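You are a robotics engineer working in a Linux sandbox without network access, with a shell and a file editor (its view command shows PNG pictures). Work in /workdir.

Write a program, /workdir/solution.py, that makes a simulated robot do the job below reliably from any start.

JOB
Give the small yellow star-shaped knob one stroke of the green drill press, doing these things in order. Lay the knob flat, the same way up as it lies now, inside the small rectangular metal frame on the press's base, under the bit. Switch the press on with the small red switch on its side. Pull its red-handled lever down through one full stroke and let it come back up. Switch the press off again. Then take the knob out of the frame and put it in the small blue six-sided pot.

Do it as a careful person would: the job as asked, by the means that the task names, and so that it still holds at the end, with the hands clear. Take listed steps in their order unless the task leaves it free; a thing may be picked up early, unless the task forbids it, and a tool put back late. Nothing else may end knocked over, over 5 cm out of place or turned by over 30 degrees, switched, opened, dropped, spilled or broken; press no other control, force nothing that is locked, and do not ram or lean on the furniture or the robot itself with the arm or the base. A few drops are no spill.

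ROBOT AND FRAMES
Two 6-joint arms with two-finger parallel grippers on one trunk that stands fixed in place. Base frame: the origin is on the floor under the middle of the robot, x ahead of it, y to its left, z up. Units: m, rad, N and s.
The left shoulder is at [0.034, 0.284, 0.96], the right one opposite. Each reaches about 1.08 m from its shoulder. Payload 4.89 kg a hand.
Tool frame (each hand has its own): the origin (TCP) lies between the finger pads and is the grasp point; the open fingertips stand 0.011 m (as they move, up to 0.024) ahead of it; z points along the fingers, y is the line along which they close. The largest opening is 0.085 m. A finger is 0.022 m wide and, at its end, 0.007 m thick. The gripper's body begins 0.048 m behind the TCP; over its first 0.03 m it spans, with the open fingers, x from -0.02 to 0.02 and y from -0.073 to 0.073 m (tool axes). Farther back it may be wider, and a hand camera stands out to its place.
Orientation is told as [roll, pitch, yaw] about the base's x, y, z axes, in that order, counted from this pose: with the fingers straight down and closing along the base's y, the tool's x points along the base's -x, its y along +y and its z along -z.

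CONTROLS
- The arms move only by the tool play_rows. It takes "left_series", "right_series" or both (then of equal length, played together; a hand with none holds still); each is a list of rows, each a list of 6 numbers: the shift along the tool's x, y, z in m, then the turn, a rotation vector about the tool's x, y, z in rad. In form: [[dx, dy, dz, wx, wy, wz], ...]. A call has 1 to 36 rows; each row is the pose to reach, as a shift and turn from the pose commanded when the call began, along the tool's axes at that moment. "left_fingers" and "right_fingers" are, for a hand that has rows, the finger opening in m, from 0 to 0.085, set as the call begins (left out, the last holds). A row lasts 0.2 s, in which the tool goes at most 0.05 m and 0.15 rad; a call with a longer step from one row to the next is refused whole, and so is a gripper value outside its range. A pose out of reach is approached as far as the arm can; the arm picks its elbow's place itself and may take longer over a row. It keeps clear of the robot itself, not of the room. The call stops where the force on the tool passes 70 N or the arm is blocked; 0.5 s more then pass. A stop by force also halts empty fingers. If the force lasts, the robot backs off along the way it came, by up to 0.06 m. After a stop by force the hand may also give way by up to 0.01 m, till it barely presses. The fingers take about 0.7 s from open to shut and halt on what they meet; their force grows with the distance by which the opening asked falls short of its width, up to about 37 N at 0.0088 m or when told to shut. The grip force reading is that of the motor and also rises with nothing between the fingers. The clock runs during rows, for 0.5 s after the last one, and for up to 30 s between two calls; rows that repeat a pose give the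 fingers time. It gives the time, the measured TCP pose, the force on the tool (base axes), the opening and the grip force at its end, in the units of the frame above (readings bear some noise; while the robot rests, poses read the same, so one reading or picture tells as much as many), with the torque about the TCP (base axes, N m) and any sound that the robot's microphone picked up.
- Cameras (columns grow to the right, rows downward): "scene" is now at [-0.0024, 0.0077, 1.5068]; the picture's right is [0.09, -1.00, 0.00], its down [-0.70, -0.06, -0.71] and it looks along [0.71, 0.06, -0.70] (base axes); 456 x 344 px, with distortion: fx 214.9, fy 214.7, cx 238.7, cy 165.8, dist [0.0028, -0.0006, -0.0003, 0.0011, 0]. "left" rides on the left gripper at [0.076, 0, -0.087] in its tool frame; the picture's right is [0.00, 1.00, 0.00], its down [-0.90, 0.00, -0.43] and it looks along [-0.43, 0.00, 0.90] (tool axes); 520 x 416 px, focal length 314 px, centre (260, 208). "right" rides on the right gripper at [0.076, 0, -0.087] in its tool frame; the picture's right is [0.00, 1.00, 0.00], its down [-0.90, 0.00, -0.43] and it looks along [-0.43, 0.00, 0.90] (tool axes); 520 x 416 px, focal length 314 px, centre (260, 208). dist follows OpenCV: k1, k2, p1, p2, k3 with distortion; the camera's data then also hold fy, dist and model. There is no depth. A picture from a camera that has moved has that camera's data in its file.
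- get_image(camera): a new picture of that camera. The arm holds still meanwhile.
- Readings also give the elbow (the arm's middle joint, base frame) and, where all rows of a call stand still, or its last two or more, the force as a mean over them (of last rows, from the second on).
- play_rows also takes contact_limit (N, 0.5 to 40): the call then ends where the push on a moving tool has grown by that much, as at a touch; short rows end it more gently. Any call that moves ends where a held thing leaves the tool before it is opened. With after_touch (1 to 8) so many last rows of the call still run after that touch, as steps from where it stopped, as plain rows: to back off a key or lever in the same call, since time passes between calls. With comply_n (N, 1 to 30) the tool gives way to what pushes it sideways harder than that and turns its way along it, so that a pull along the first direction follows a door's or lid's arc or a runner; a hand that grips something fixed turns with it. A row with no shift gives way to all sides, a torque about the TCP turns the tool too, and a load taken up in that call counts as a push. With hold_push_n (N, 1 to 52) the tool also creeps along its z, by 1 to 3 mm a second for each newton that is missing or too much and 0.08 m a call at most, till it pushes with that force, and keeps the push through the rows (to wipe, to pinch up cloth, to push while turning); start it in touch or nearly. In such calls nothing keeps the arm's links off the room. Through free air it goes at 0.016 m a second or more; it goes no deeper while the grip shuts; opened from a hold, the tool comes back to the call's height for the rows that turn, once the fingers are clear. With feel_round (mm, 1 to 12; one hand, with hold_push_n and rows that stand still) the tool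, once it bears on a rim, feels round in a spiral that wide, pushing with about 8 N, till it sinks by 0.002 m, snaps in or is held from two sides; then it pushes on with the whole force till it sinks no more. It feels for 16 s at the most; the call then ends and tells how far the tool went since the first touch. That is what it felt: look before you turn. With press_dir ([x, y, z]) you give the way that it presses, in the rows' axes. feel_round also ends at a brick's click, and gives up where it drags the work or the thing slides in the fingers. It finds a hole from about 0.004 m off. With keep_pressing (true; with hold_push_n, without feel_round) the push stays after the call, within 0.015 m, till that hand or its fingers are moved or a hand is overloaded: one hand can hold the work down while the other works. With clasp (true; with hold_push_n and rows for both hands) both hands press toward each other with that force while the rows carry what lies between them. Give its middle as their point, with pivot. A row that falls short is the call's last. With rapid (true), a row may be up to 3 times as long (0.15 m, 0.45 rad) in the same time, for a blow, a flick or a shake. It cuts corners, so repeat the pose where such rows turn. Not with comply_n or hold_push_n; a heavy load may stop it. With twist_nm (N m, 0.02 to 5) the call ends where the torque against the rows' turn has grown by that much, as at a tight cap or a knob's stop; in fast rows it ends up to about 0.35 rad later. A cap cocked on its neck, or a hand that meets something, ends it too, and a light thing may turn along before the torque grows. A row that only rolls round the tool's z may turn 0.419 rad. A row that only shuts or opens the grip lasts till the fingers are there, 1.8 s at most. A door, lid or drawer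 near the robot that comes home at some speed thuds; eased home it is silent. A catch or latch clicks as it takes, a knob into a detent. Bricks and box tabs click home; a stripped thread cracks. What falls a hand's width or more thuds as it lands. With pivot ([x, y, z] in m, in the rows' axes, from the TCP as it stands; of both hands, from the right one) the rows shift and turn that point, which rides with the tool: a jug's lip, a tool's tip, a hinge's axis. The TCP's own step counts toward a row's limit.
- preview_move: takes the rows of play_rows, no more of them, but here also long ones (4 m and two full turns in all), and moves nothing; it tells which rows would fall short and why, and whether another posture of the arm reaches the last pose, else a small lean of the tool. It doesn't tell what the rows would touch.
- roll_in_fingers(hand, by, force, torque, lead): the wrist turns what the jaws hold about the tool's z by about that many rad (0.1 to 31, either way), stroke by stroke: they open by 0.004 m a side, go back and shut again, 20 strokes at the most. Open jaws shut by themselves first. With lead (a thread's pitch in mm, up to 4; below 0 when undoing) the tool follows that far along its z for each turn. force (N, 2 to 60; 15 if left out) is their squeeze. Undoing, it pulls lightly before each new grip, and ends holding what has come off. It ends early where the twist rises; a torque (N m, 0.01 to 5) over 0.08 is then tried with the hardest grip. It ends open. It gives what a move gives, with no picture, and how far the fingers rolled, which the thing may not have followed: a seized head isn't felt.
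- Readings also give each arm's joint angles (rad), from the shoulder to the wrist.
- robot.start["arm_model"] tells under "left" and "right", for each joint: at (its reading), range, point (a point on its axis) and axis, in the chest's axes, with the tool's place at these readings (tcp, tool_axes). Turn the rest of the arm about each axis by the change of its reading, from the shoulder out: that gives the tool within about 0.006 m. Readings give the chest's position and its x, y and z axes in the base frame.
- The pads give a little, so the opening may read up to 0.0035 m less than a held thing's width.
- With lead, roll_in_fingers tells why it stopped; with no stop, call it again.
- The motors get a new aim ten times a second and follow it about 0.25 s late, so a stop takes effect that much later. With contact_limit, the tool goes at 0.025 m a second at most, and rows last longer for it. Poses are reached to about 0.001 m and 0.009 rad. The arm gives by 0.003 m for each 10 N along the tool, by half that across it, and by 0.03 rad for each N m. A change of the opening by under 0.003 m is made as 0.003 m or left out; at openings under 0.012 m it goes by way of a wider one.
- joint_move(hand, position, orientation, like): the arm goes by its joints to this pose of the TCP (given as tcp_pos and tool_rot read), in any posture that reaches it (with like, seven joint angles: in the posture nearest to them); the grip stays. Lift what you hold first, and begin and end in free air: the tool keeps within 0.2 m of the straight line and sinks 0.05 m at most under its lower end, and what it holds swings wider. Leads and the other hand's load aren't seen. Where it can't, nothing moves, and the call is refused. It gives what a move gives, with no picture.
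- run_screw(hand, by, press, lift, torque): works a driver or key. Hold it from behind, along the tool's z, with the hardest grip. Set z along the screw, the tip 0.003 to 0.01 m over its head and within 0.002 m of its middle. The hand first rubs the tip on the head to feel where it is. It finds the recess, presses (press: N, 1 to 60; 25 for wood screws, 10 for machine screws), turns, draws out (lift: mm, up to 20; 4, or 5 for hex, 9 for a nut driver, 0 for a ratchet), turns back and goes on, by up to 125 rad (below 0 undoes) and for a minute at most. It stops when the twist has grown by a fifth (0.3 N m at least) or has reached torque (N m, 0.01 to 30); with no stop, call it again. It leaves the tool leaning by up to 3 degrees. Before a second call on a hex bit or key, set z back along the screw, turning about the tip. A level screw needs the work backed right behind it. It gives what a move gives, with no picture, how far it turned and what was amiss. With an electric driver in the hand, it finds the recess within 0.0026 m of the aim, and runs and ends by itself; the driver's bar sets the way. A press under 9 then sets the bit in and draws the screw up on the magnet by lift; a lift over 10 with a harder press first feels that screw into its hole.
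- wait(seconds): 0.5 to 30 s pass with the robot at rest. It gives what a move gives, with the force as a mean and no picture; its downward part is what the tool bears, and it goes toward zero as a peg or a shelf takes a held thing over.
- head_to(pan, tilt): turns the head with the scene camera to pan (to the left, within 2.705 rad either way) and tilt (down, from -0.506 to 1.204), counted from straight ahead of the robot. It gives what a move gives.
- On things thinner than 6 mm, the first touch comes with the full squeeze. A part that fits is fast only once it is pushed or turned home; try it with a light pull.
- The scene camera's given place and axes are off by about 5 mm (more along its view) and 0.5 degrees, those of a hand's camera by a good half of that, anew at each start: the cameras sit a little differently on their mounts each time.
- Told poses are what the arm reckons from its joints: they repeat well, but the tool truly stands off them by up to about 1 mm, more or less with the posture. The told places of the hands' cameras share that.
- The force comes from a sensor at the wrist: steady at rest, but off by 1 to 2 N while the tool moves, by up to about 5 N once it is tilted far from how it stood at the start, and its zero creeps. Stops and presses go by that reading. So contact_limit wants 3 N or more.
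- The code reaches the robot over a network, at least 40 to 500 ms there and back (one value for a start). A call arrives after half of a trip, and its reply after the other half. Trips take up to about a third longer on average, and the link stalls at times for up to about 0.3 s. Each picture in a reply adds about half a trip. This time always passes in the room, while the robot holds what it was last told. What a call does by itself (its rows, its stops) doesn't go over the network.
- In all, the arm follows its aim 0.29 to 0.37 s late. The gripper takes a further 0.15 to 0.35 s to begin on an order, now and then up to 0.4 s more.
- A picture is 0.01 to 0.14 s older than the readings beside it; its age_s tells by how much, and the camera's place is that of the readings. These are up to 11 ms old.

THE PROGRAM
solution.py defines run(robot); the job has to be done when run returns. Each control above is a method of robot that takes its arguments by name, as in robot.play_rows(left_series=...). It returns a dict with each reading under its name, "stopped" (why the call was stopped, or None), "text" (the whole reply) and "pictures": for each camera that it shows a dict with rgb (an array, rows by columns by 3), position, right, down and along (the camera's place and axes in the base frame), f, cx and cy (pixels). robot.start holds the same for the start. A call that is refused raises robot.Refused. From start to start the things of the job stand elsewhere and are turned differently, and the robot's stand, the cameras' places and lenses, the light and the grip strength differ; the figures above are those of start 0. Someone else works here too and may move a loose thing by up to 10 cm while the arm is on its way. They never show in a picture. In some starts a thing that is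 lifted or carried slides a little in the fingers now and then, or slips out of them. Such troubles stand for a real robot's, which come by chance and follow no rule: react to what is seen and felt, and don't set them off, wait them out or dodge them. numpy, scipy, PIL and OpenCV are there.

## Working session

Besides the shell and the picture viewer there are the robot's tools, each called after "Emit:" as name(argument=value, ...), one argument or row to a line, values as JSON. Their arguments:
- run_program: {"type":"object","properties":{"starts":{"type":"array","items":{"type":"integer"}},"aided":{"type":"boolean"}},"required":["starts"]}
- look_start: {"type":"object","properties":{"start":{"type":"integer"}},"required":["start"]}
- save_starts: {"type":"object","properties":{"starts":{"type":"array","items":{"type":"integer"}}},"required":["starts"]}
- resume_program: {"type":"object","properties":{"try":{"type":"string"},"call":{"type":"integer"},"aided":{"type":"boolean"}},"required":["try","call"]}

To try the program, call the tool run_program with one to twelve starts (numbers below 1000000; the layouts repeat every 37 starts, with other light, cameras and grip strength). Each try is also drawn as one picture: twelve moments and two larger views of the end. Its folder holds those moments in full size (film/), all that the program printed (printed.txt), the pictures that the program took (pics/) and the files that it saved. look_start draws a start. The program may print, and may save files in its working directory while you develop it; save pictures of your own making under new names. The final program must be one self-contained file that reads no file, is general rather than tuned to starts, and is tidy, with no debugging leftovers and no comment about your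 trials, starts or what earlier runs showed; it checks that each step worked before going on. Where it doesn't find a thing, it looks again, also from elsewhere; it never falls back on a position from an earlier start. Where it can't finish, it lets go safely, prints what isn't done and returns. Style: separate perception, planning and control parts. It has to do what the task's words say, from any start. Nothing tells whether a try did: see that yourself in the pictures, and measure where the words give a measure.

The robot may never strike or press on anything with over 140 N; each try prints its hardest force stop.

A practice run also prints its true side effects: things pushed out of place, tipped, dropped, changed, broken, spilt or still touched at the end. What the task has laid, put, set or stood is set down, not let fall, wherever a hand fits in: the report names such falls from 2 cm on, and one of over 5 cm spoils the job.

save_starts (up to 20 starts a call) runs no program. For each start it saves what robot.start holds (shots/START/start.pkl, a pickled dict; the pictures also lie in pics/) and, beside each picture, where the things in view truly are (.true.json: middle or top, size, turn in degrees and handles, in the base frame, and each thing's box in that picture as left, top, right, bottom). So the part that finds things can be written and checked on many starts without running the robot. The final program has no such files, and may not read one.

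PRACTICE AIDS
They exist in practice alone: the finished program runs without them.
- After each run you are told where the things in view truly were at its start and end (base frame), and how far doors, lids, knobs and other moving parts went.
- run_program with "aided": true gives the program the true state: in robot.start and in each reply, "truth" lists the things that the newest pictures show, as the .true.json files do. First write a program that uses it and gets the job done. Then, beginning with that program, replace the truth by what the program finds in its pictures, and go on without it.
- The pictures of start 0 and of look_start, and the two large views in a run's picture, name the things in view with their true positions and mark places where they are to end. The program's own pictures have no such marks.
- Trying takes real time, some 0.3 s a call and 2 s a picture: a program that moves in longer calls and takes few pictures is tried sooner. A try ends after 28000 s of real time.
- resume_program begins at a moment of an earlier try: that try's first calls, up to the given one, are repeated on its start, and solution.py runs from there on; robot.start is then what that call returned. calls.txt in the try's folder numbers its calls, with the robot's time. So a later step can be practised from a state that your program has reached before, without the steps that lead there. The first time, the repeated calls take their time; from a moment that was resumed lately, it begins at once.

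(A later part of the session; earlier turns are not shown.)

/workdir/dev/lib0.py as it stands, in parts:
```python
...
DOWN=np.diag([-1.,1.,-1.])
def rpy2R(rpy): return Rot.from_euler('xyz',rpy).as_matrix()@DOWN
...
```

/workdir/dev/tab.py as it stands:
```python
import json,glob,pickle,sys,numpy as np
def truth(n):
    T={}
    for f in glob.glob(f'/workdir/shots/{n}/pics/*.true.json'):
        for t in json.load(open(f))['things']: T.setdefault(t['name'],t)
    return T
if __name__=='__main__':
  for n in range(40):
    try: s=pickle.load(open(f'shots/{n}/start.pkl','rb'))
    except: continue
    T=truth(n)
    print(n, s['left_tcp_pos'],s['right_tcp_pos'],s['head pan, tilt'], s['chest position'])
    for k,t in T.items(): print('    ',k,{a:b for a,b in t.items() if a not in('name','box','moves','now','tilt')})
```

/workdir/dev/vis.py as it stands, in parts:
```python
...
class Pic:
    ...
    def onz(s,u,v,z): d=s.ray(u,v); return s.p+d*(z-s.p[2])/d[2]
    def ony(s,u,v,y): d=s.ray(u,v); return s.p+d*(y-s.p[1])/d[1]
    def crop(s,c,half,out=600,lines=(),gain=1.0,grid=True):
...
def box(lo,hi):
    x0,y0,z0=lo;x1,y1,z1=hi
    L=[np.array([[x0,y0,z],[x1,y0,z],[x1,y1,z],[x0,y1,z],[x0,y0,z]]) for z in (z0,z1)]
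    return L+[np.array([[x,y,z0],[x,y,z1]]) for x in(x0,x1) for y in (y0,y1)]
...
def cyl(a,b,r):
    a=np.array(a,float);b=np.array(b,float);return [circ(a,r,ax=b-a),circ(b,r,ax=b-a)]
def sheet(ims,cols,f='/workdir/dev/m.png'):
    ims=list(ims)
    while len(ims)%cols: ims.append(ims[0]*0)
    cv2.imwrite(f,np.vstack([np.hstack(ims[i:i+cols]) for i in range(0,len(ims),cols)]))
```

Emit:
resume_program(
  try="003_start35",
  call=25,
)

```text
start 35: the program ran to its end; ended at 45 s after 8 calls; force stops 0; side effects: none; picture: runs/004_start35/film.png
truly, at the start (base frame, m): printed star knob middle [0.705, -0.163, 0.752], turned 1.0 degrees; drill press jig top [0.635, -0.03, 0.76], turned -90.0 degrees; drill press power switch middle [0.717, 0.009, 0.935], slid to 0.0 (shut 0.0, open 0.014); drill press lever middle [0.626, -0.079, 1.029], turned to -0.0 degrees (shut 0.0, open 78.0); printed plant pot middle [0.618, 0.105, 0.768], turned -22.0 degrees; drill press ram middle [0.637, -0.03, 0.943], slid to -0.0 (shut 0.0, open 0.055); disc sander disc middle [0.684, -0.43, 0.84], turned to 0.0 degrees (shut 0.0, open 360.0)
truly, at the end (base frame, m): printed star knob middle [0.705, -0.163, 0.752], turned 1.0 degrees; drill press jig top [0.635, -0.03, 0.76], turned -90.0 degrees; drill press power switch middle [0.717, 0.009, 0.935], slid to 0.0 (shut 0.0, open 0.014); drill press lever middle [0.626, -0.079, 1.029], turned to -0.0 degrees (shut 0.0, open 78.0); printed plant pot middle [0.618, 0.105, 0.768], turned -22.0 degrees
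truly, parts that move: drill press power switch slides from 0 (shut) to 14 (open) mm: 0 at the start, 0 to 0 on the way, 0 at the end; drill press lever turns from 0 (shut) to 78 (open) degrees: -0 at the start, -0 to -0 on the way, -0 at the end; drill press ram slides from 0 (shut) to 55 (open) mm: -0 at the start, -0 to -0 on the way, -0 at the end; disc sander disc turns from 0 (shut) to 360 (open) degrees: 0 at the start, 0 to 0 on the way, 0 at the end; drill press chuck turns from 0 (shut) to 360 (open) degrees: 0 at the start, 0 to 0 on the way, 0 at the end
time: 34.7
left_tcp_pos: [0.3703, 0.3174, 1.255]
left_tool_rot: [0.0, 0.0, 0.0]
left_contact_force: [-0.7, 0.4, -0.3]
left_moment: [-0.06, -0.09, 0.0]
left_finger_gap: 0.0851
left_grip_force: 0.1
left_joint angles: [-0.103, -0.401, 0.0, 1.59, 1.19, 1.571, -0.103]
left_elbow: [-0.1041, 0.396, 1.351]
right_tcp_pos: [0.5872, -0.2715, 1.407]
right_tool_rot: [0.063, 0.686, -2.063]
right_contact_force: [-1.1, 0.4, 1.6]
right_moment: [-0.15, 0.05, -0.02]
right_finger_gap: 0.0851
right_grip_force: 0.1
right_joint angles: [-0.262, -0.051, 0.0, 1.134, 1.344, 0.925, 1.911]
right_elbow: [0.041, -0.4081, 1.3841]
right joints allow a turn about the tool's z of: [1.047, -4.887]
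the right wrist leant on something, up to 113 N
chest position: [0.0002, -0.0002, 0.96]
chest axes: [[1.0, 0.0001, 0.0], [-0.0001, 1.0, 0.0001], [0.0, -0.0001, 1.0]]
head pan, tilt: [-0.284, 0.749]
hardest press of base, trunk or arm so far: 79 N
stops so far: 1
stopped in row 8 (right hand): the arm was blocked (hand on something outside); the commanded pose is now the measured one
/workdir/runs/004_start35 ['.link', 'solution.py', 'printed.txt', 'pics'] True 3.13.15 (main, Aug  5 2026, 12:25:43) [GCC 15.3.0] 2
['Refused', 'start']
```

View /workdir/dev/m.png

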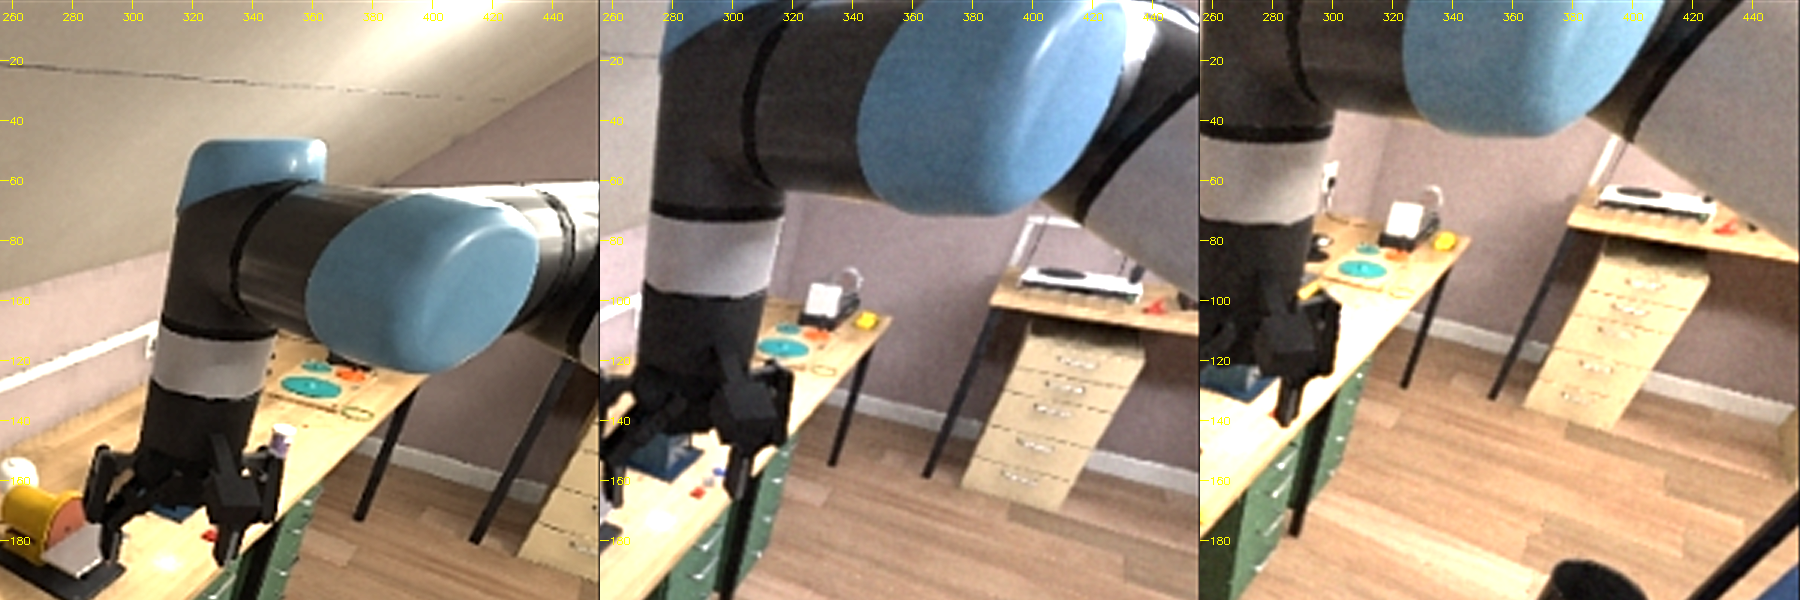

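```bash
cd /workdir/dev; python3 - <<'E'
from vis import *
from tab import truth
np.set_printoptions(precision=3,suppress=True,linewidth=200)
def frame(n):
    j=truth(n)['drill press jig']; return (j['top'],np.radians(j['yaw']+90))
P=[Pic(f'../shots/{n}/pics/000_scene.png',frame(n)) for n in (6,14,32)]
y=P[1].onz(380,157,-0.76)[1]; print(y,P[0].onz(400,158,-0.76))
for uv in [(380,59),(420,35),(455,14)]: print(P[0].ony(*uv,y))
R=rpy2R([0.063,0.686,-2.063]);print(np.array([0.5872,-0.2715,1.407])-R[:,2]*0.242-[0.635,-0.03,0.76])
import glob
fs=sorted(glob.glob('../runs/004_start35/pics/*scene.png'))[-4:]
sheet([np.clip(cv2.resize(cv2.imread(f),None,fx=1.5,fy=1.5)*1.5,0,255).astype(np.uint8) for f in fs],2)
for f in fs: print(f,Pic(f,frame(35)).p)
E
```

```text
-2.831012249735501 [-0.268 -3.196 -0.76 ]
[ 0.322 -2.831  0.566]
[ 0.007 -2.831  0.817]
[-0.211 -2.831  0.99 ]
[-0.134 -0.369  0.834]
../runs/004_start35/pics/034_scene.png [-0.63   0.03   0.829]
../runs/004_start35/pics/036_scene.png [-0.686 -0.059  0.811]
../runs/004_start35/pics/038_scene.png [-0.686  0.119  0.811]
../runs/004_start35/pics/040_scene.png [-0.664  0.03   0.717]
```

View /workdir/dev/m.png

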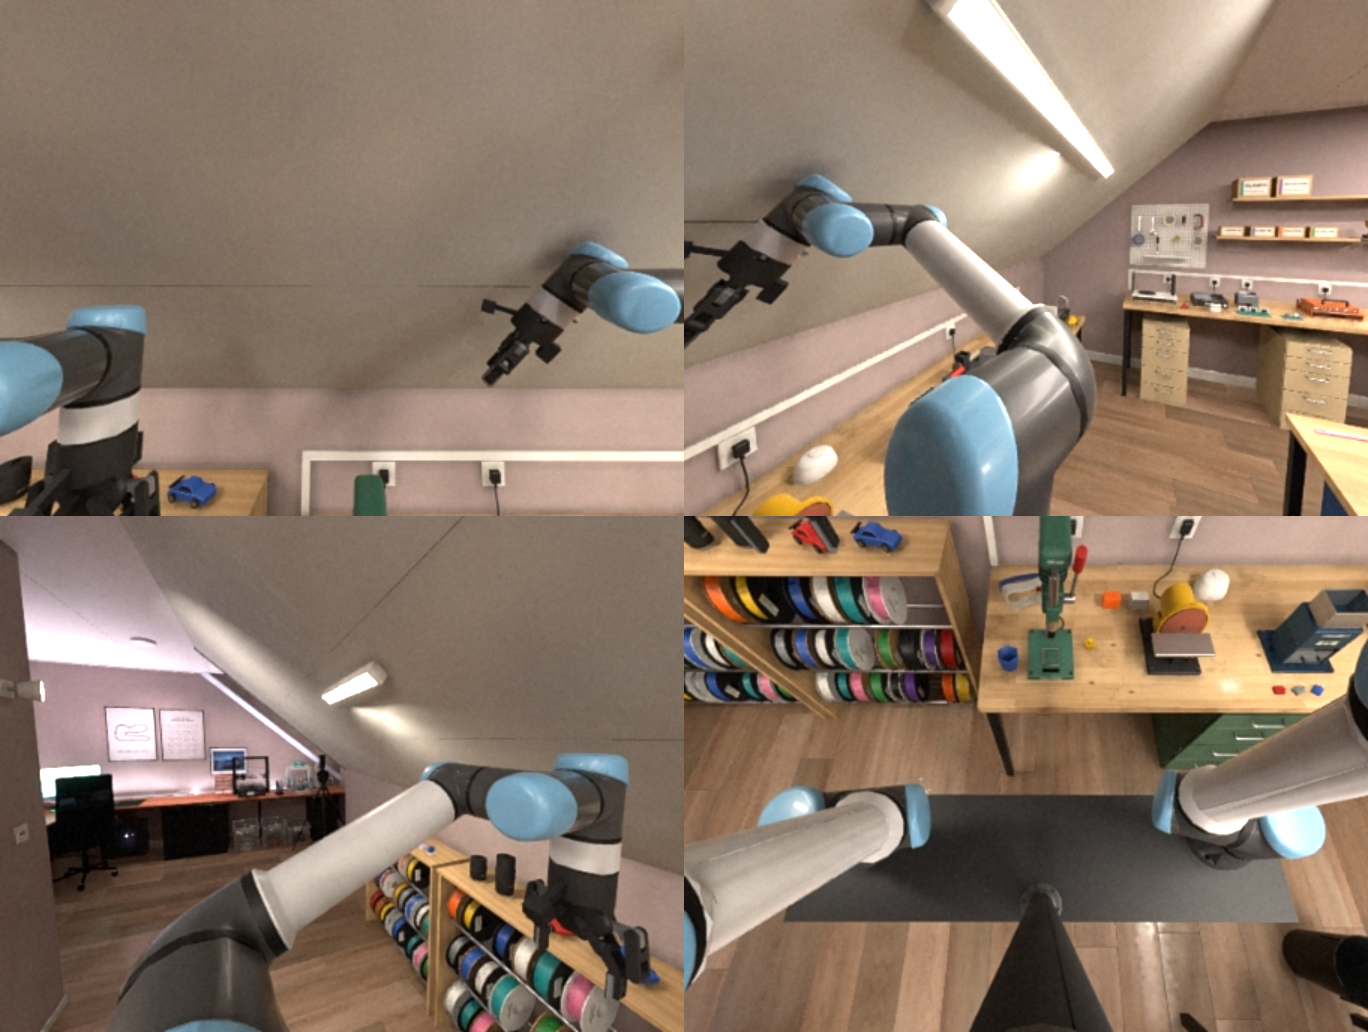

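```bash
cd /workdir/dev; python3 - <<'E'
from vis import *
R=rpy2R([0.063,0.686,-2.063]);t=np.array([0.5872,-0.2715,1.407])
def tool(R,t):
    L=[np.array([[0,0,0.011],[0,0,-0.242]]),np.array([[0.076,0,-0.087],[0,0,-0.087]])]+box((-0.02,-0.073,-0.078),(0.02,0.073,-0.048))+cyl((0,0,-0.142),(0,0,-0.1),0.0375)
    return [l@R.T+t for l in L]
a=Pic('../runs/004_start35/pics/034_scene.png');b=Pic('../runs/004_start35/pics/036_scene.png');c=Pic('../runs/004_start35/pics/038_scene.png')
tl=np.array([0.3703,0.3174,1.255])
s=pickle.load(open('../shots/27/start.pkl','rb'));d=Pic('../shots/27/pics/000_scene.png')
s2=pickle.load(open('../shots/11/start.pkl','rb'));e=Pic('../shots/11/pics/000_scene.png')
def S(s,h):return rpy2R(s[h+'_tool_rot']),np.array(s[h+'_tcp_pos'])
sheet([a.crop(t-R[:,2]*.1,50,lines=tool(R,t),gain=2.5),b.crop(t-R[:,2]*.1,60,lines=tool(R,t),gain=2.5),c.crop(tl+[0,0,.08],70,lines=tool(DOWN,tl),gain=3),d.crop(S(s,'right')[1]+[0,0,.06],50,lines=tool(*S(s,'right')),gain=3),e.crop(S(s2,'right')[1]+[0,0,.06],70,lines=tool(*S(s2,'right')),gain=3),e.crop(S(s2,'left')[1]+[0,0,.06],60,lines=tool(*S(s2,'left')),gain=3)],3)
E
```

```text
(no output)
```

View /workdir/dev/m.png

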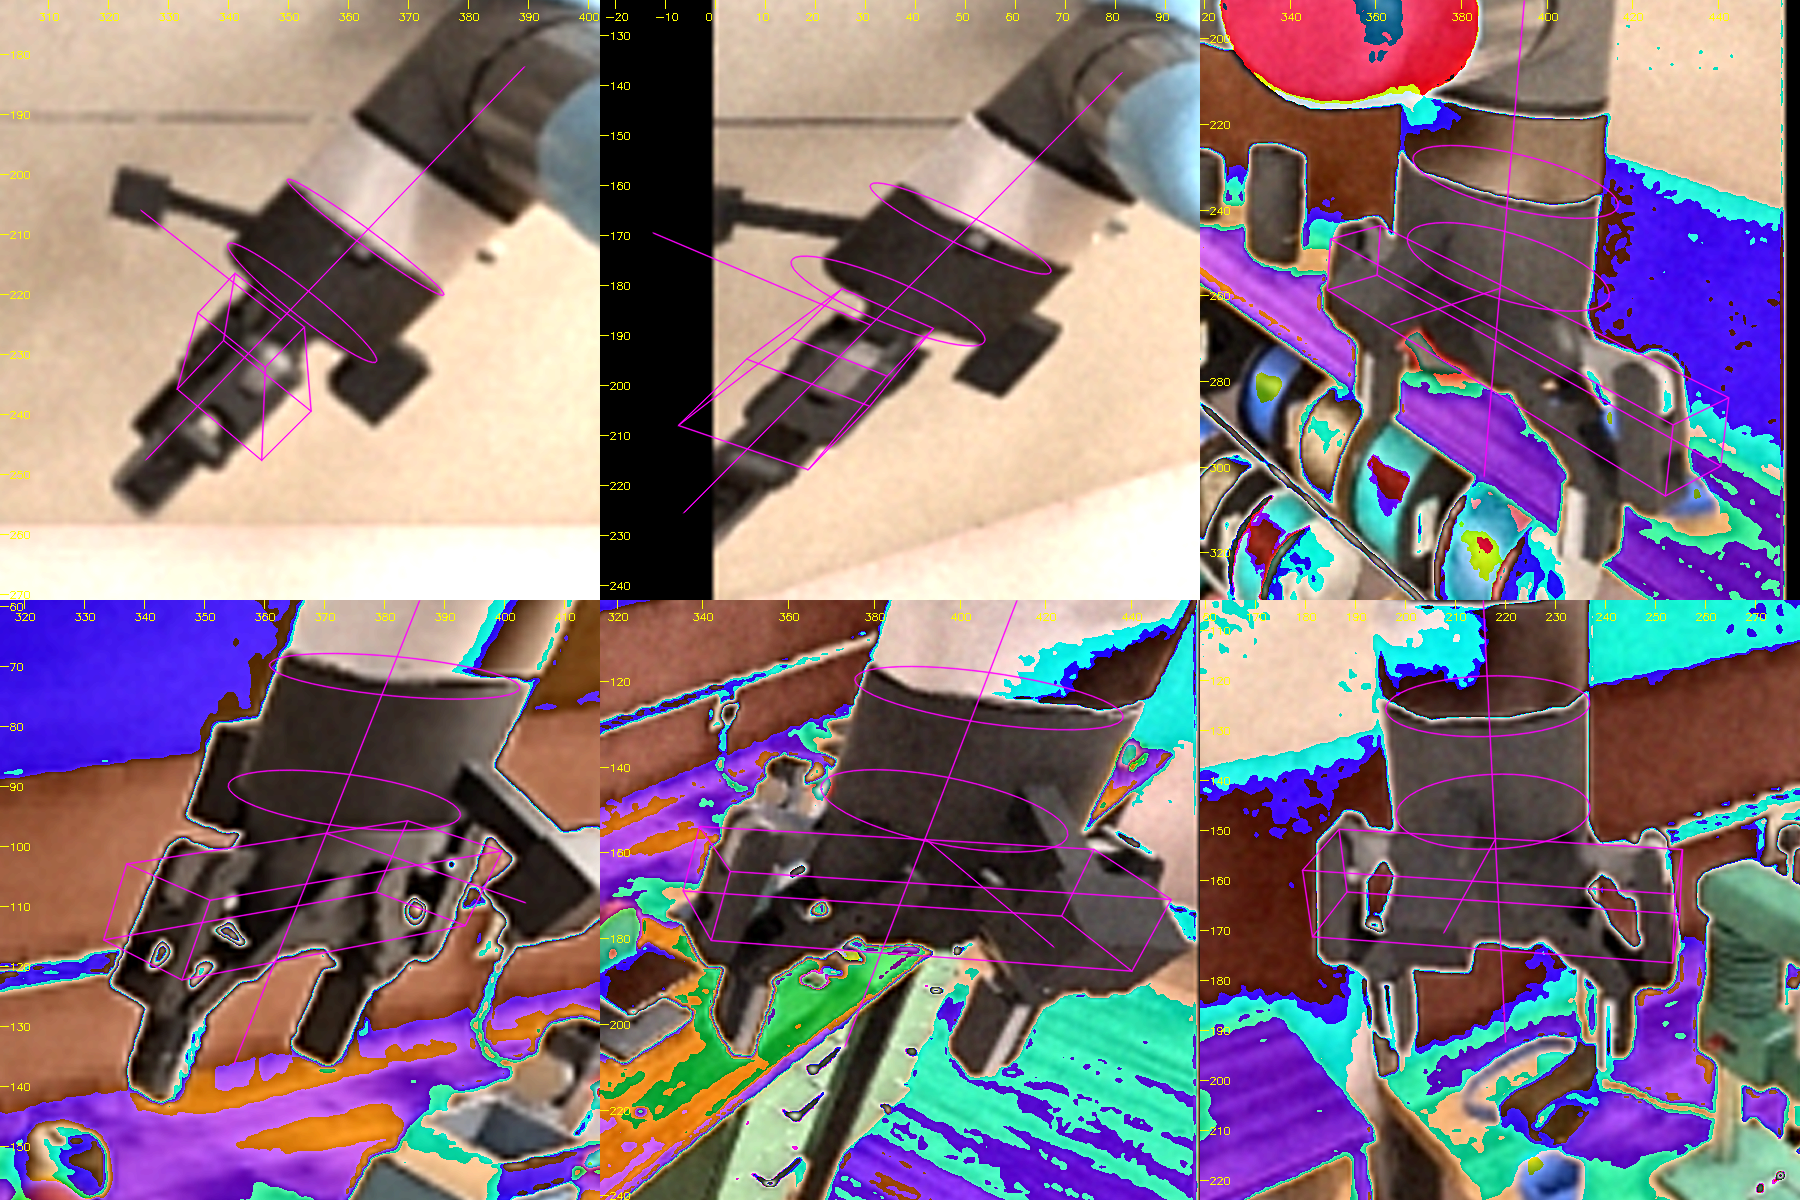

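```bash
cd /workdir; mkdir -p src; cat > src/a_head.py <<'E'
"""One stroke of the drill press on the star knob, then the knob into the pot.

The file has five parts: geometry and the shapes of the things, perception,
planning, control, and the job itself. Poses are 4 x 4 matrices in the robot's
base frame unless a name says otherwise. The press's own frame has its origin
on the base plate in the middle of the metal frame, x toward the column, y to
the switch's side and z up.
"""
import itertools

import cv2
import numpy as np
from scipy.optimize import least_squares, minimize
from scipy.spatial.transform import Rotation

# =============================================================================
# Geometry
# =============================================================================

X, Y, Z = np.eye(3)
FINGERS_DOWN = np.diag([-1.0, 1.0, -1.0])
rad = np.radians


class Unfinished(Exception):
    """A step of the job could not be done."""


def unit(vector):
    vector = np.asarray(vector, float)
    return vector / np.linalg.norm(vector, axis=-1, keepdims=True)


def wrap(angle, period=2 * np.pi):
    return (angle + period / 2) % period - period / 2


def turn(axis, angle):
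    """Rotation matrix about an axis; a stack of them for an array of angles."""
    return Rotation.from_rotvec(np.multiply.outer(angle, axis)).as_matrix()


def pose(position=(0, 0, 0), rotation=np.eye(3)):
    matrix = np.eye(4)
    matrix[:3, :3] = rotation
    matrix[:3, 3] = position
    return matrix


def nudge(change):
    """The pose of a shift and a rotation vector, given as six numbers."""
    return pose(change[:3], Rotation.from_rotvec(change[3:]).as_matrix())


def inverse(frame):
    return pose(-frame[:3, :3].T @ frame[:3, 3], frame[:3, :3].T)


def offset(start, end):
    """Shift and rotation vector from one pose to another, in the first one's axes."""
    step = inverse(start) @ end
    return np.r_[step[:3, 3], Rotation.from_matrix(step[:3, :3]).as_rotvec()]


def to_outer(frame, points):
    return np.asarray(points) @ frame[:3, :3].T + frame[:3, 3]


def to_inner(frame, points):
    return (np.asarray(points) - frame[:3, 3]) @ frame[:3, :3]


def shifted(frame, shift):
    return pose(frame[:3, 3] + shift, frame[:3, :3])


def heading(frame):
    return np.arctan2(frame[1, 0], frame[0, 0])


def interpolate(poses, step, angle_step):
    """Poses along straight lines through the given ones, no farther apart than the steps."""
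    path = [poses[0]]
    for start, end in zip(poses[:-1], poses[1:]):
        change = offset(start, end)
        size = max(np.linalg.norm(change[:3]) / step, np.linalg.norm(change[3:]) / angle_step)
        count = max(1, int(np.ceil(size)))
        parts = np.outer(np.arange(1, count + 1) / count, change)
        steps = np.tile(np.eye(4), (count, 1, 1))
        steps[:, :3, 3] = parts[:, :3]
        steps[:, :3, :3] = Rotation.from_rotvec(parts[:, 3:]).as_matrix()
        path.extend(start @ steps)
    return np.array(path)


class Box:
    def __init__(self, low, high):
        self.middle = (np.array(high) + low) / 2
        self.half = (np.array(high) - low) / 2

    def distance(self, points):
        over = np.abs(points - self.middle) - self.half
        return np.linalg.norm(np.maximum(over, 0), axis=-1) + np.minimum(over.max(-1), 0)

    def corners(self):
        return self.middle + self.half * np.array(list(itertools.product((-1, 1), repeat=3)))


class Cylinder:
    def __init__(self, start, end, radius):
        span = np.array(end, float) - start
        self.middle = start + span / 2
        self.axis = unit(span)
        self.half = np.linalg.norm(span) / 2
        self.radius = radius

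    def distance(self, points):
        relative = points - self.middle
        along = relative @ self.axis
        radial = np.sqrt(np.maximum((relative ** 2).sum(-1) - along ** 2, 0)) - self.radius
        return extruded(radial, np.abs(along) - self.half)

    def corners(self):
        side = unit(np.cross(self.axis, Y + 0.1 * X))
        ring = self.radius * turn(self.axis, np.arange(12) * np.pi / 6) @ side
        return np.vstack([self.middle + end * self.half * self.axis + ring for end in (-1, 1)])


class Wall:
    """Everything behind a plane whose normal points into the room."""

    def __init__(self, point, normal):
        self.point = np.array(point)
        self.normal = unit(normal)

    def distance(self, points):
        return (points - self.point) @ self.normal


def extruded(across, along):
    """Signed distance to a prism, from the distances to its outline and to its ends."""
    outside = np.hypot(np.maximum(across, 0), np.maximum(along, 0))
    return outside + np.minimum(np.maximum(across, along), 0)

E
cat > src/d_kin.py <<'E'

# =============================================================================
# Planning
# =============================================================================

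JOINTS = [0, 1, 3, 4, 5, 6]


class Kinematics:
    """One arm, elbow up and wrist unflipped. The left arm is the right one's mirror image."""

    def __init__(self, start, side):
        model = start["arm_model"][side]
        points, axes = np.array(model["point"]), np.array(model["axis"])
        self.mirror = np.array([1.0, -1.0 if side == "left" else 1.0, 1.0])
        self.base = (points[0] + start["chest position"]) * self.mirror

        def apart(a, b):
            return np.linalg.norm(np.cross(points[b] - points[a], axes[a]))

        self.upper_arm, self.forearm, self.wrist = apart(1, 3), apart(3, 4), apart(6, 5)
        self.wrist = abs((points[6] - points[5]) @ axes[5])
        self.sideways = abs((points[5] - points[0]) @ axes[1])
        self.tool = abs((np.array(model["tcp"]) - points[5]) @ axes[6])
        limits = np.array(model["range"])[JOINTS]
        self.low, self.high = limits[:, 0] + 0.08, limits[:, 1] - 0.08
        self.low[2], self.low[4], self.high[4] = 0.35, 0.35, np.pi - 0.35

    def mirrored(self, rotations):
        return rotations * self.mirror * self.mirror[:, None]

    def chain(self, joints):
        """Shoulder, elbow, wrist points, the arm plane's normal and tool poses for rows of joints."""
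        q = np.atleast_2d(joints).T
        swing = turn(Z, q[0])
        out, side = swing[:, :, 0], swing[:, :, 1]
        elbow = self.base + self.upper_arm * (np.sin(q[1])[:, None] * out + np.outer(np.cos(q[1]), Z))
        bend = q[1] + q[2]
        wrist1 = elbow + self.forearm * (np.sin(bend)[:, None] * out + np.outer(np.cos(bend), Z))
        pitch = swing @ turn(Y, bend - q[3])
        wrist2 = wrist1 + self.sideways * side
        wrist3 = wrist2 + self.wrist * pitch[:, :, 0]
        rotation = pitch @ turn(X, np.pi / 2 - q[4]) @ turn(Z, -q[5]) @ FINGERS_DOWN
        tools = np.tile(np.eye(4), (len(out), 1, 1))
        tools[:, :3, :3] = self.mirrored(rotation)
        tools[:, :3, 3] = (wrist3 + self.tool * rotation[:, :, 2]) * self.mirror
        shoulder = np.broadcast_to(self.base, elbow.shape)
        return [v * self.mirror for v in (shoulder, elbow, wrist1, wrist2, wrist3, side)] + [tools]

    def tool_poses(self, joints):
        return self.chain(joints)[-1]

    def joints_for(self, poses):
        """Joint angles for a stack of tool poses; NaN where there are none."""
        rotation = self.mirrored(poses[:, :3, :3])
        centre = poses[:, :3, 3] * self.mirror - self.tool * rotation[:, :, 2] - self.base
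        radius = np.maximum(np.hypot(centre[:, 0], centre[:, 1]), self.sideways)
        q1 = np.arctan2(centre[:, 1], centre[:, 0]) - np.arcsin(self.sideways / radius)
        rest = turn(Z, -q1) @ rotation @ FINGERS_DOWN
        pitch = np.arctan2(rest[:, 0, 2], rest[:, 2, 2])
        q5 = np.pi / 2 + np.arcsin(np.clip(rest[:, 1, 2], -1, 1))
        q6 = np.arctan2(-rest[:, 1, 0], rest[:, 1, 1])
        out = np.sqrt(radius ** 2 - self.sideways ** 2) - self.wrist * np.cos(pitch)
        up = centre[:, 2] + self.wrist * np.sin(pitch)
        a, b = self.upper_arm, self.forearm
        q3 = np.arccos(np.clip((out ** 2 + up ** 2 - a ** 2 - b ** 2) / (2 * a * b), -1, 1))
        q2 = np.arctan2(out, up) - np.arctan2(b * np.sin(q3), a + b * np.cos(q3))
        middle = (self.low[3] + self.high[3]) / 2
        joints = np.stack([q1, q2, q3, wrap(q2 + q3 - pitch - middle) + middle, q5, q6], 1)
        usable = (joints > self.low).all(1) & (joints < self.high).all(1) & (radius > 1.5 * self.sideways)
        joints[~usable] = np.nan
        return joints

E
cat src/a_head.py src/d_kin.py > /tmp/k.py; python3 - <<'E'
import sys,pickle; sys.path.insert(0,'/tmp')
from k import *
np.set_printoptions(precision=4,suppress=True,linewidth=200)
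for n in (0,1,5,16,27):
  s=pickle.load(open(f'/workdir/shots/{n}/start.pkl','rb'))
  for h in('left','right'):
    K=Kinematics(s,h); q=np.array(s[h+'_joint angles'])[JOINTS]
    T=pose(s[h+'_tcp_pos'],Rotation.from_euler('xyz',s[h+'_tool_rot']).as_matrix()@FINGERS_DOWN)
    print(np.array([K.upper_arm,K.forearm,K.wrist,K.sideways,K.tool]),offset(T,K.tool_poses(q)[0]),K.joints_for(T[None])[0]-q)
s=pickle.load(open(f'/workdir/shots/35/start.pkl','rb'));K=Kinematics(s,'right')
T=pose([0.5872, -0.2715, 1.407],Rotation.from_euler('xyz',[0.063, 0.686, -2.063]).as_matrix()@FINGERS_DOWN)
print(K.joints_for(T[None]),[-0.262, -0.051, 1.134, 1.344, 0.925, 1.911])
E
```

```text
[0.425 0.392 0.1   0.134 0.242] [-0.0002  0.0002  0.0006 -0.0002 -0.      0.    ] [ 0.0006  0.0001 -0.0016 -0.0015 -0.0002  0.0006]
[0.425 0.392 0.1   0.134 0.242] [-0.0004  0.0002  0.0001 -0.0007  0.0001  0.001 ] [ 0.0003 -0.0007  0.0002 -0.0007  0.0007 -0.0007]
[0.425 0.392 0.1   0.134 0.242] [ 0.0002  0.0002 -0.0005 -0.0003 -0.001  -0.    ] [ 0.      0.001  -0.0001  0.     -0.0005  0.    ]
[0.425  0.392  0.1001 0.134  0.2421] [-0.0005  0.0001  0.0001  0.0002 -0.      0.    ] [-0.0003 -0.0011  0.0006 -0.0005 -0.0002 -0.0003]
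[0.425  0.392  0.0999 0.1339 0.242 ] [ 0.      0.0002  0.0001 -0.0002 -0.0001  0.    ] [ 0.0004  0.0004 -0.0005 -0.0001 -0.0002  0.0004]
[0.425  0.392  0.1001 0.134  0.2421] [-0.0001 -0.0002  0.0003  0.0011 -0.0003  0.    ] [-0.      0.0001 -0.0009 -0.0006 -0.0011 -0.    ]
[0.425 0.392 0.1   0.134 0.242] [ 0.     -0.0001  0.0001  0.0004  0.     -0.    ] [ 0.0001  0.0001 -0.0004 -0.0003  0.0004  0.0001]
[0.425  0.392  0.1    0.134  0.2421] [-0.0001  0.0001  0.0005  0.0002 -0.0001 -0.002 ] [-0.0003 -0.0003 -0.001  -0.0013 -0.0002  0.0017]
[0.425  0.3921 0.1    0.134  0.2421] [ 0.0004 -0.0001 -0.0005  0.0005 -0.0009 -0.    ] [-0.0007  0.0006  0.0002 -0.0001 -0.0002 -0.0007]
[0.425  0.3919 0.1    0.134  0.242 ] [ 0.0004 -0.0001  0.0003 -0.0004  0.0015 -0.    ] [ 0.0007  0.0002 -0.0005  0.0011 -0.0007  0.0007]
[[-0.2607 -0.0514  1.1347  1.3444  0.9262  1.9124]] [-0.262, -0.051, 1.134, 1.344, 0.925, 1.911]
```

```bash
cd /workdir; cat > src/b_shapes.py <<'E'

# =============================================================================
# Shapes of the things (m)
# =============================================================================

PLATE_THICKNESS = 0.02
FRAME_INSIDE = np.array([0.031, 0.021])
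FRAME_WALL = 0.004
LEVER_PIVOT = np.array([0.045, -0.05, 0.175])
LEVER_REST, LEVER_STROKE = rad(30), rad(78)
HANDLE_SPAN, HANDLE_RADIUS = (0.15, 0.21), 0.012
SWITCH_OFF = np.array([0.082, 0.039, 0.175])
SWITCH_HALF = np.array([0.005, 0.007, 0.005])
SWITCH_TRAVEL = 0.014

PRESS_GREEN = {
    "plate": Box((-0.075, -0.07, -PLATE_THICKNESS), (0.125, 0.07, 0.0)),
    "quill guide": Box((-0.02, -0.02, 0.153), (0.03, 0.02, 0.197)),
    "gear case": Box((0.03, -0.032, 0.145), (0.115, 0.032, 0.205)),
    "motor": Cylinder((0.085, 0, 0.205), (0.085, 0, 0.30), 0.036),
    "hood": Box((-0.03, -0.031, 0.297), (0.13, 0.031, 0.345)),
}
PRESS_METAL = {
    "column": Cylinder((0.095, 0, 0), (0.095, 0, 0.15), 0.016),
    "bit": Cylinder((0, 0, 0.063), (0, 0, 0.08), 0.0025),
    "chuck": Cylinder((0, 0, 0.079), (0, 0, 0.105), 0.011),
    "quill": Cylinder((0, 0, 0.105), (0, 0, 0.3), 0.014),
    "lever hub": Cylinder(LEVER_PIVOT - 0.008 * Y, LEVER_PIVOT + 0.02 * Y, 0.011),
}

STAR_HEIGHT, KNOB_HEIGHT, HUB_RADIUS = 0.012, 0.024, 0.008
POT_HEIGHT, POT_RADIUS, POT_FLOOR = 0.056, 0.036, 0.007


def lever_frame(angle):
    """The lever in the press's frame, pulled by an angle: z along it, x against the pull."""
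    return pose(LEVER_PIVOT, turn(Y, -LEVER_REST - angle))


def lever_part(angle, span, radius):
    return Cylinder(*to_outer(lever_frame(angle), np.outer(span, Z)), radius)


def fingertip(gap):
    """How far the fingertips stand ahead of the TCP at an opening."""
    return np.sqrt(0.0575 ** 2 - (gap / 2 - 0.0055) ** 2) - 0.033

E
cat > src/e_plan.py <<'E'

def hand_spheres(gap, holding=False):
    """Spheres (x, y, z, radius) that cover the hand, in the tool's frame."""
    tip, half = fingertip(gap), gap / 2
    finger = [(x, half + 0.0035, tip - back, 0.0045)
              for x in (-0.007, 0, 0.007) for back in (0.004, 0.012, 0.021, 0.03)]
    finger += [(x, half + 0.013, tip - 0.03, 0.009) for x in (-0.005, 0.005)]
    finger += [(x, half + 0.009, tip - 0.046, 0.008) for x in (-0.012, 0.012)]
    finger += [(x, half / 2 + 0.012, tip - 0.06, 0.009) for x in (-0.011, 0.011)]
    finger += [(0, half + 0.022, tip - 0.048, 0.015), (0, half / 2 + 0.038, -0.044, 0.016),
               (0, 0.05 + 0.2 * half, -0.068, 0.018), (0, 0.022, -0.066, 0.022),
               (-0.045, 0.008, -0.085, 0.014), (-0.045, 0.008, -0.102, 0.014)]
    body = [(0, 0, -0.066, 0.022), (0, 0, -0.108, 0.041), (0, 0, -0.14, 0.041),
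            (0.054, 0, -0.108, 0.012), (0.081, 0, -0.097, 0.02)]
    return np.array(finger + [(x, -y, z, r) for x, y, z, r in finger] + body)


def spheres_along(start, end, count, radius):
    parts = np.linspace(0, 1, count)[None, :, None]
    centres = start[:, None] * (1 - parts) + end[:, None] * parts
    return np.concatenate([centres, np.full(centres.shape[:2] + (1,), radius)], -1)


class Body:
    """The spheres of one arm for rows of joint angles; the links' ones include a margin."""

    def __init__(self, kinematics, joints, gap):
        shoulder, elbow, wrist1, wrist2, wrist3, side, tools = kinematics.chain(joints)
        inner, along = 0.138 * side, tools[:, :3, 2]
        self.upper = np.concatenate([
            spheres_along(shoulder + inner, elbow + inner, 7, 0.075),
            spheres_along(shoulder, shoulder - 0.1 * Z, 2, 0.08),
            spheres_along(elbow - 0.02 * side, elbow + 0.06 * side, 2, 0.08)], 1)
        self.lower = np.concatenate([
            spheres_along(0.8 * elbow + 0.2 * wrist1, wrist1, 7, 0.06),
            spheres_along(wrist1 - 0.025 * side, wrist2, 4, 0.062),
            spheres_along(wrist2 + 0.25 * (wrist2 - wrist3), wrist3, 3, 0.062),
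            spheres_along(wrist3 - 0.025 * along, wrist3 + 0.07 * along, 3, 0.06)], 1)
        local = hand_spheres(gap)
        centres = np.einsum("nij,kj->nki", tools[:, :3, :3], local[:, :3]) + tools[:, None, :3, 3]
        radii = np.broadcast_to(local[:, 3:], centres.shape[:2] + (1,))
        self.hand = np.concatenate([centres, radii], -1)
        self.hand_hull = np.concatenate([
            spheres_along(tools[:, :3, 3] - 0.015 * along, tools[:, :3, 3] - 0.09 * along, 2, 0.075),
            self.hand[:, -1:] + (0, 0, 0, 0.01)], 1)
        self.tools = tools

    def coarse(self):
        return np.concatenate([self.upper, self.lower, self.hand_hull], 1)


def sphere_gaps(first, second):
    """Least gap between two sets of spheres, for each row."""
    a, b = first[..., :3], second[..., :3]
    squares = (a ** 2).sum(-1)[:, :, None] + (b ** 2).sum(-1)[:, None] - 2 * a @ b.transpose(0, 2, 1)
    gaps = np.sqrt(np.maximum(squares, 0)) - first[:, :, None, 3] - second[:, None, :, 3]
    return gaps.min((1, 2))


class Workspace:
    """What the arms must keep off: the press, the loose things, the room round them, the robot."""

    ROOMY = 0.05
    TRUNK = [Box((-0.13, -0.57, 0.0), (0.185, 0.57, 0.8)),
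             Cylinder((-0.045, 0, 0.8), (-0.045, 0, 1.45), 0.035),
             Box((-0.14, -0.09, 1.42), (0.05, 0.09, 1.64))]
    SURROUNDINGS = {
        "bench": Box((-0.19, -3.0, -0.8), (0.6, 0.25, -PLATE_THICKNESS)),
        "back of the bench": Box((0.23, -3.0, -0.1), (0.6, 0.25, 0.06)),
        "machines to the right": Box((-0.06, -3.0, -0.1), (0.6, -0.30, 0.10)),
        "tall parts to the right": Box((0.02, -3.0, -0.1), (0.6, -0.31, 0.2)),
        "shelves to the left": Box((0.18, 0.32, -0.8), (0.6, 3.0, 0.27)),
        "wall": Wall((0.47, 0, 0), -X),
        "roof slope": Wall((0.5, 0, 0.39), (-0.615, 0, -0.789)),
    }
    PRESS_HULL = Box((-0.17, -0.07, -PLATE_THICKNESS), (0.13, 0.07, 0.37))

    def __init__(self, press):
        self.press = press
        self.loose = {}

    def put(self, name, place, radius, height):
        foot = to_inner(self.press, place[:3, 3])
        self.loose[name] = Cylinder(foot, foot + height * Z, radius)

    def press_parts(self):
        return dict(PRESS_GREEN, **PRESS_METAL, switch=Box(
            SWITCH_OFF - SWITCH_HALF - SWITCH_TRAVEL * X, SWITCH_OFF + SWITCH_HALF),
            rod=lever_part(0, (0, HANDLE_SPAN[0]), 0.006), handle=lever_part(0, HANDLE_SPAN, HANDLE_RADIUS))

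    def gaps(self, spheres, ignore=()):
        """Gap between each sphere and the nearest thing, at most ROOMY."""
        points, radii = to_inner(self.press, spheres[..., :3]), spheres[..., 3]
        nearest = np.full(radii.shape, np.inf)
        for name, shape in {**self.SURROUNDINGS, **self.loose}.items():
            if name not in ignore:
                nearest = np.minimum(nearest, shape.distance(points))
        close = self.PRESS_HULL.distance(points) < radii + self.ROOMY
        if close.any():
            near_press = points[close]
            parts = [shape.distance(near_press) for name, shape in self.press_parts().items() if name not in ignore]
            nearest[close] = np.minimum(nearest[close], np.min(parts, 0))
        return np.minimum(nearest - radii, self.ROOMY)

    def clearance(self, body, ignore=(), other=None):
        """Least gap round an arm for each of its rows; only the hand may ignore things."""
        gaps = [self.gaps(body.hand, ignore).min(1), self.gaps(np.hstack([body.upper, body.lower])).min(1)]
        outer = np.hstack([body.lower, body.hand_hull])
        gaps += [(shape.distance(outer[..., :3]) - outer[..., 3]).min(1) for shape in self.TRUNK]
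        gaps += [(shape.distance(body.upper[..., :3]) - body.upper[..., 3]).min(1) for shape in self.TRUNK[1:]]
        gaps.append(sphere_gaps(np.hstack([body.lower[:, 7:], body.hand_hull]), body.upper[:, :9]))
        gaps.append(sphere_gaps(body.hand_hull, body.lower[:, :7]) + 0.01)
        if other is not None:
            gaps.append(sphere_gaps(body.coarse(), other.coarse()) - 0.02)
        return np.min(gaps, 0)

E
cat > src/g_control.py <<'E'

# =============================================================================
# Control
# =============================================================================

ROWS_PER_CALL = 36
BRISK, STEADY, SLOW = (0.045, 0.135), (0.02, 0.08), (0.006, 0.04)


def paced(path, pace):
    """Rows along a path of close poses, with a soft start and end."""
    shifts = np.linalg.norm(np.diff(path[:, :3, 3], axis=0), axis=1)
    turns = Rotation.from_matrix(path[:-1, :3, :3].transpose(0, 2, 1) @ path[1:, :3, :3]).magnitude()
    length = np.r_[0, np.cumsum(np.maximum(shifts / pace[0], turns / pace[1]) + 1e-9)]
    count = int(np.ceil(length[-1] + 1.0))
    speeds = np.minimum(1.0, 0.5 * np.minimum(np.arange(1, count + 1), np.arange(count, 0, -1)))
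    rows = []
    for reached in np.cumsum(speeds) / speeds.sum() * length[-1]:
        index = min(np.searchsorted(length, reached, "right") - 1, len(path) - 2)
        part = (reached - length[index]) / (length[index + 1] - length[index])
        rows.append(path[index] @ nudge(part * offset(path[index], path[index + 1])))
    return rows


class Arm:
    """Moves one arm along given poses and keeps its latest readings."""

    def __init__(self, robot, side):
        self.robot, self.side = robot, side
        self.kinematics = Kinematics(robot.start, side)
        self.read(robot.start)
        self.aim = self.pose

    def read(self, reply):
        def value(name):
            return np.array(reply[f"{self.side}_{name}"], float)

        rotation = Rotation.from_euler("xyz", value("tool_rot")).as_matrix() @ FINGERS_DOWN
        self.pose = pose(value("tcp_pos"), rotation)
        self.joints = value("joint angles")[JOINTS]
        self.force = value("contact_force")
        self.gap = float(value("finger_gap"))
        self.stopped = reply["stopped"]
        self.reply = reply

    def play(self, rows, fingers=None, **options):
        """Play poses as rows. False if the robot stopped on the way."""
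        for first in range(0, len(rows), ROWS_PER_CALL):
            part = rows[first:first + ROWS_PER_CALL]
            order = {f"{self.side}_series": [offset(self.aim, row).tolist() for row in part]}
            if fingers is not None:
                order[f"{self.side}_fingers"] = float(fingers)
            self.read(self.robot.play_rows(**order, **options))
            self.aim = self.pose if self.stopped else part[-1]
            if self.stopped:
                return False
        return True

    def follow(self, path, pace=BRISK, fingers=None, rest=1, **options):
        """Run along a path of close poses without a halt."""
        rows = paced(np.array([self.aim, *path]), pace)
        return self.play(rows + rows[-1:] * rest, fingers, **options)

    def go(self, *goals, pace=STEADY, fingers=None, rest=1, **options):
        """Go to each of the goals in turn, in straight lines."""
        rows = []
        for start, goal in zip([self.aim, *goals], goals):
            rows += paced(np.array([start, goal]), pace)
        return self.play(rows + rows[-1:] * rest, fingers, **options)

    def stay(self, rows=2, fingers=None):
        return self.play([self.aim] * rows, fingers)

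E
cat > dev/common.py <<'E'
import sys,glob
_ns={}
for f in sorted(glob.glob('/workdir/src/[a-z]_*.py')):
    exec(compile(open(f).read(),f,'exec'),globals())
np.set_printoptions(precision=4,suppress=True,linewidth=200)
import pickle,json
def truth_of(n):
    T={}
    for f in glob.glob(f'/workdir/shots/{n%37}/pics/*.true.json'):
        for t in json.load(open(f))['things']: T.setdefault(t['name'],t)
    return T
def start_of(n): return pickle.load(open(f'/workdir/shots/{n}/start.pkl','rb'))
def true_press(T):
    j=T['drill press jig']; return pose(j['top'],turn(Z,rad(j['yaw']+90)))
def true_thing(T,name):
    t=T[name]; return pose([*t['centre'][:2],t['foot_top_z'][0]],turn(Z,rad(t['yaw'])))
KN,PO='printed star knob','printed plant pot'
E
cat > dev/feas.py <<'E'
from common import *
import time
def leaning(az,tilt,roll=0): return turn(Z,az)@turn(Y,-tilt)@FINGERS_DOWN@turn(Z,roll)
def ev(K,W,poses,gap,ignore=()):
    q=K.joints_for(np.array(poses))
    if np.isnan(q).any() or (len(q)>1 and np.abs(np.diff(q,axis=0)).max()>0.8): return -1,None
    return W.clearance(Body(K,q,gap),ignore).min(),q
seen=set()
for n in range(37):
    T=truth_of(n);P=true_press(T);s=start_of(n)
    key=tuple(np.round(P[:2,3],2))+(round(heading(P),2),)
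    if key in seen: continue
    seen.add(key)
    W=Workspace(P);W.put('pot',true_thing(T,PO),POT_RADIUS,POT_HEIGHT)
    print(n,np.array(key))
    for h in('right','left'):
        K=Kinematics(s,h)
        q=np.array(s[h+'_joint angles'])[JOINTS]
        c0=W.clearance(Body(K,q,0.085))[0]
        # lever
        res=[]
        for phi in (0,15,30,45,60,75):
          for psi in (-30,-15,0,15,30):
            for flip in (0,1):
              R=turn(Z,rad(psi))@turn(X,-rad(phi))@np.array([[0,1,0],[0,0,1],[1,0,0]])@turn(Z,np.pi*flip)
              G=pose([0,0,0.185],R)@pose([0,0,-0.008])
              c,q=ev(K,W,[P@lever_frame(a)@G for a in np.linspace(0,LEVER_STROKE,10)],0.03,('handle','rod'))
              if c>0.002: res.append((phi,psi,flip,round(c*1000)))
        res.sort(key=lambda r:abs(r[1])*2+r[0])
        sw=[]
        for tilt in (75,60,45,30):
          for az in (-90,-75,-105):
            for flip in(0,1):
              G=pose(SWITCH_OFF,leaning(rad(az),rad(tilt),np.pi*flip))@pose([0,0,-0.026])
              c,q=ev(K,W,[P@G,P@G@pose([0,0,-0.06])],0.02,('switch',))
              if c>0.0: sw.append((tilt,az,flip))
        print('   ',h,'start %.3f'%c0,'lever',len(res),res[:4],'switch',len(sw),sw[:2])
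E
cd dev; time python3 feas.py
```

```text
0 [0.61 0.07 0.79]
    right start 0.050 lever 3 [(0, 0, 0, 3), (0, 0, 1, 3), (15, 0, 0, 3)] switch 3 [(60, -90, 0), (60, -75, 0)]
    left start -0.016 lever 0 [] switch 3 [(75, -75, 0), (60, -75, 0)]
1 [ 0.68 -0.08  0.  ]
    right start 0.050 lever 0 [] switch 0 []
    left start 0.050 lever 0 [] switch 10 [(75, -75, 0), (75, -75, 1)]
3 [0.68 0.07 0.79]
    right start 0.050 lever 2 [(15, 0, 0, 3), (15, 0, 1, 3)] switch 2 [(60, -75, 0), (60, -75, 1)]
    left start -0.010 lever 0 [] switch 3 [(75, -75, 0), (60, -75, 0)]
4 [ 0.48 -0.08  0.  ]
    right start -0.030 lever 0 [] switch 4 [(60, -90, 0), (60, -75, 0)]
    left start 0.028 lever 0 [] switch 10 [(75, -75, 0), (75, -75, 1)]
5 [0.61 0.   0.79]
    right start 0.050 lever 4 [(0, 0, 0, 3), (0, 0, 1, 3), (15, 0, 0, 3), (15, 0, 1, 3)] switch 5 [(60, -90, 0), (60, -90, 1)]
    left start -0.022 lever 0 [] switch 0 []
6 [0.72 0.04 0.79]
    right start 0.050 lever 0 [] switch 4 [(60, -90, 0), (60, -90, 1)]
    left start -0.023 lever 0 [] switch 3 [(75, -75, 0), (60, -75, 0)]
7 [0.65 0.11 0.79]
    right start 0.050 lever 1 [(15, 0, 0, 3)] switch 2 [(60, -75, 0), (60, -75, 1)]
    left start -0.021 lever 0 [] switch 8 [(75, -75, 0), (75, -75, 1)]
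8 [ 0.54 -0.03  0.  ]
    right start 0.022 lever 0 [] switch 0 []
    left start 0.050 lever 0 [] switch 8 [(60, -90, 0), (60, -90, 1)]
11 [ 0.82 -0.07  0.79]
    right start 0.050 lever 0 [] switch 6 [(60, -90, 0), (60, -90, 1)]
    left start 0.001 lever 0 [] switch 0 []
12 [0.75 0.07 0.79]
    right start 0.050 lever 0 [] switch 2 [(60, -75, 0), (60, -75, 1)]
    left start -0.019 lever 0 [] switch 3 [(75, -75, 0), (60, -75, 0)]
15 [0.68 0.   0.79]
    right start 0.050 lever 2 [(15, 0, 0, 3), (15, 0, 1, 3)] switch 4 [(60, -90, 0), (60, -90, 1)]
    left start 0.005 lever 0 [] switch 0 []
16 [0.38 0.02 0.  ]
    right start -0.023 lever 0 [] switch 4 [(60, -75, 0), (60, -75, 1)]
    left start -0.004 lever 0 [] switch 8 [(60, -90, 0), (60, -90, 1)]
18 [0.78 0.02 0.  ]
    right start 0.050 lever 0 [] switch 0 []
    left start 0.050 lever 0 [] switch 6 [(60, -90, 0), (60, -90, 1)]
19 [0.72 0.11 0.79]
    right start 0.050 lever 0 [] switch 2 [(60, -75, 0), (60, -75, 1)]
    left start -0.014 lever 0 [] switch 6 [(75, -75, 0), (75, -75, 1)]
20 [0.54 0.07 0.79]
    right start 0.050 lever 3 [(0, 0, 0, 3), (0, 0, 1, 3), (15, 0, 0, 3)] switch 1 [(60, -90, 0)]
    left start -0.018 lever 0 [] switch 3 [(75, -75, 0), (60, -75, 0)]
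27 [ 0.54 -0.43  0.  ]
    right start 0.050 lever 4 [(0, 0, 0, 3), (0, 0, 1, 3), (15, 0, 0, 3), (15, 0, 1, 3)] switch 2 [(60, -90, 0), (60, -105, 0)]
    left start 0.040 lever 0 [] switch 6 [(75, -75, 0), (75, -75, 1)]
28 [ 0.84 -0.13  0.  ]
    right start 0.050 lever 0 [] switch 0 []
    left start 0.050 lever 0 [] switch 6 [(75, -75, 0), (75, -75, 1)]
35 [ 0.64 -0.03  0.  ]
    right start 0.049 lever 0 [] switch 0 []
    left start 0.050 lever 0 [] switch 8 [(60, -90, 0), (60, -90, 1)]
real	0m2.218s
user	0m2.087s
sys	0m0.151s
```

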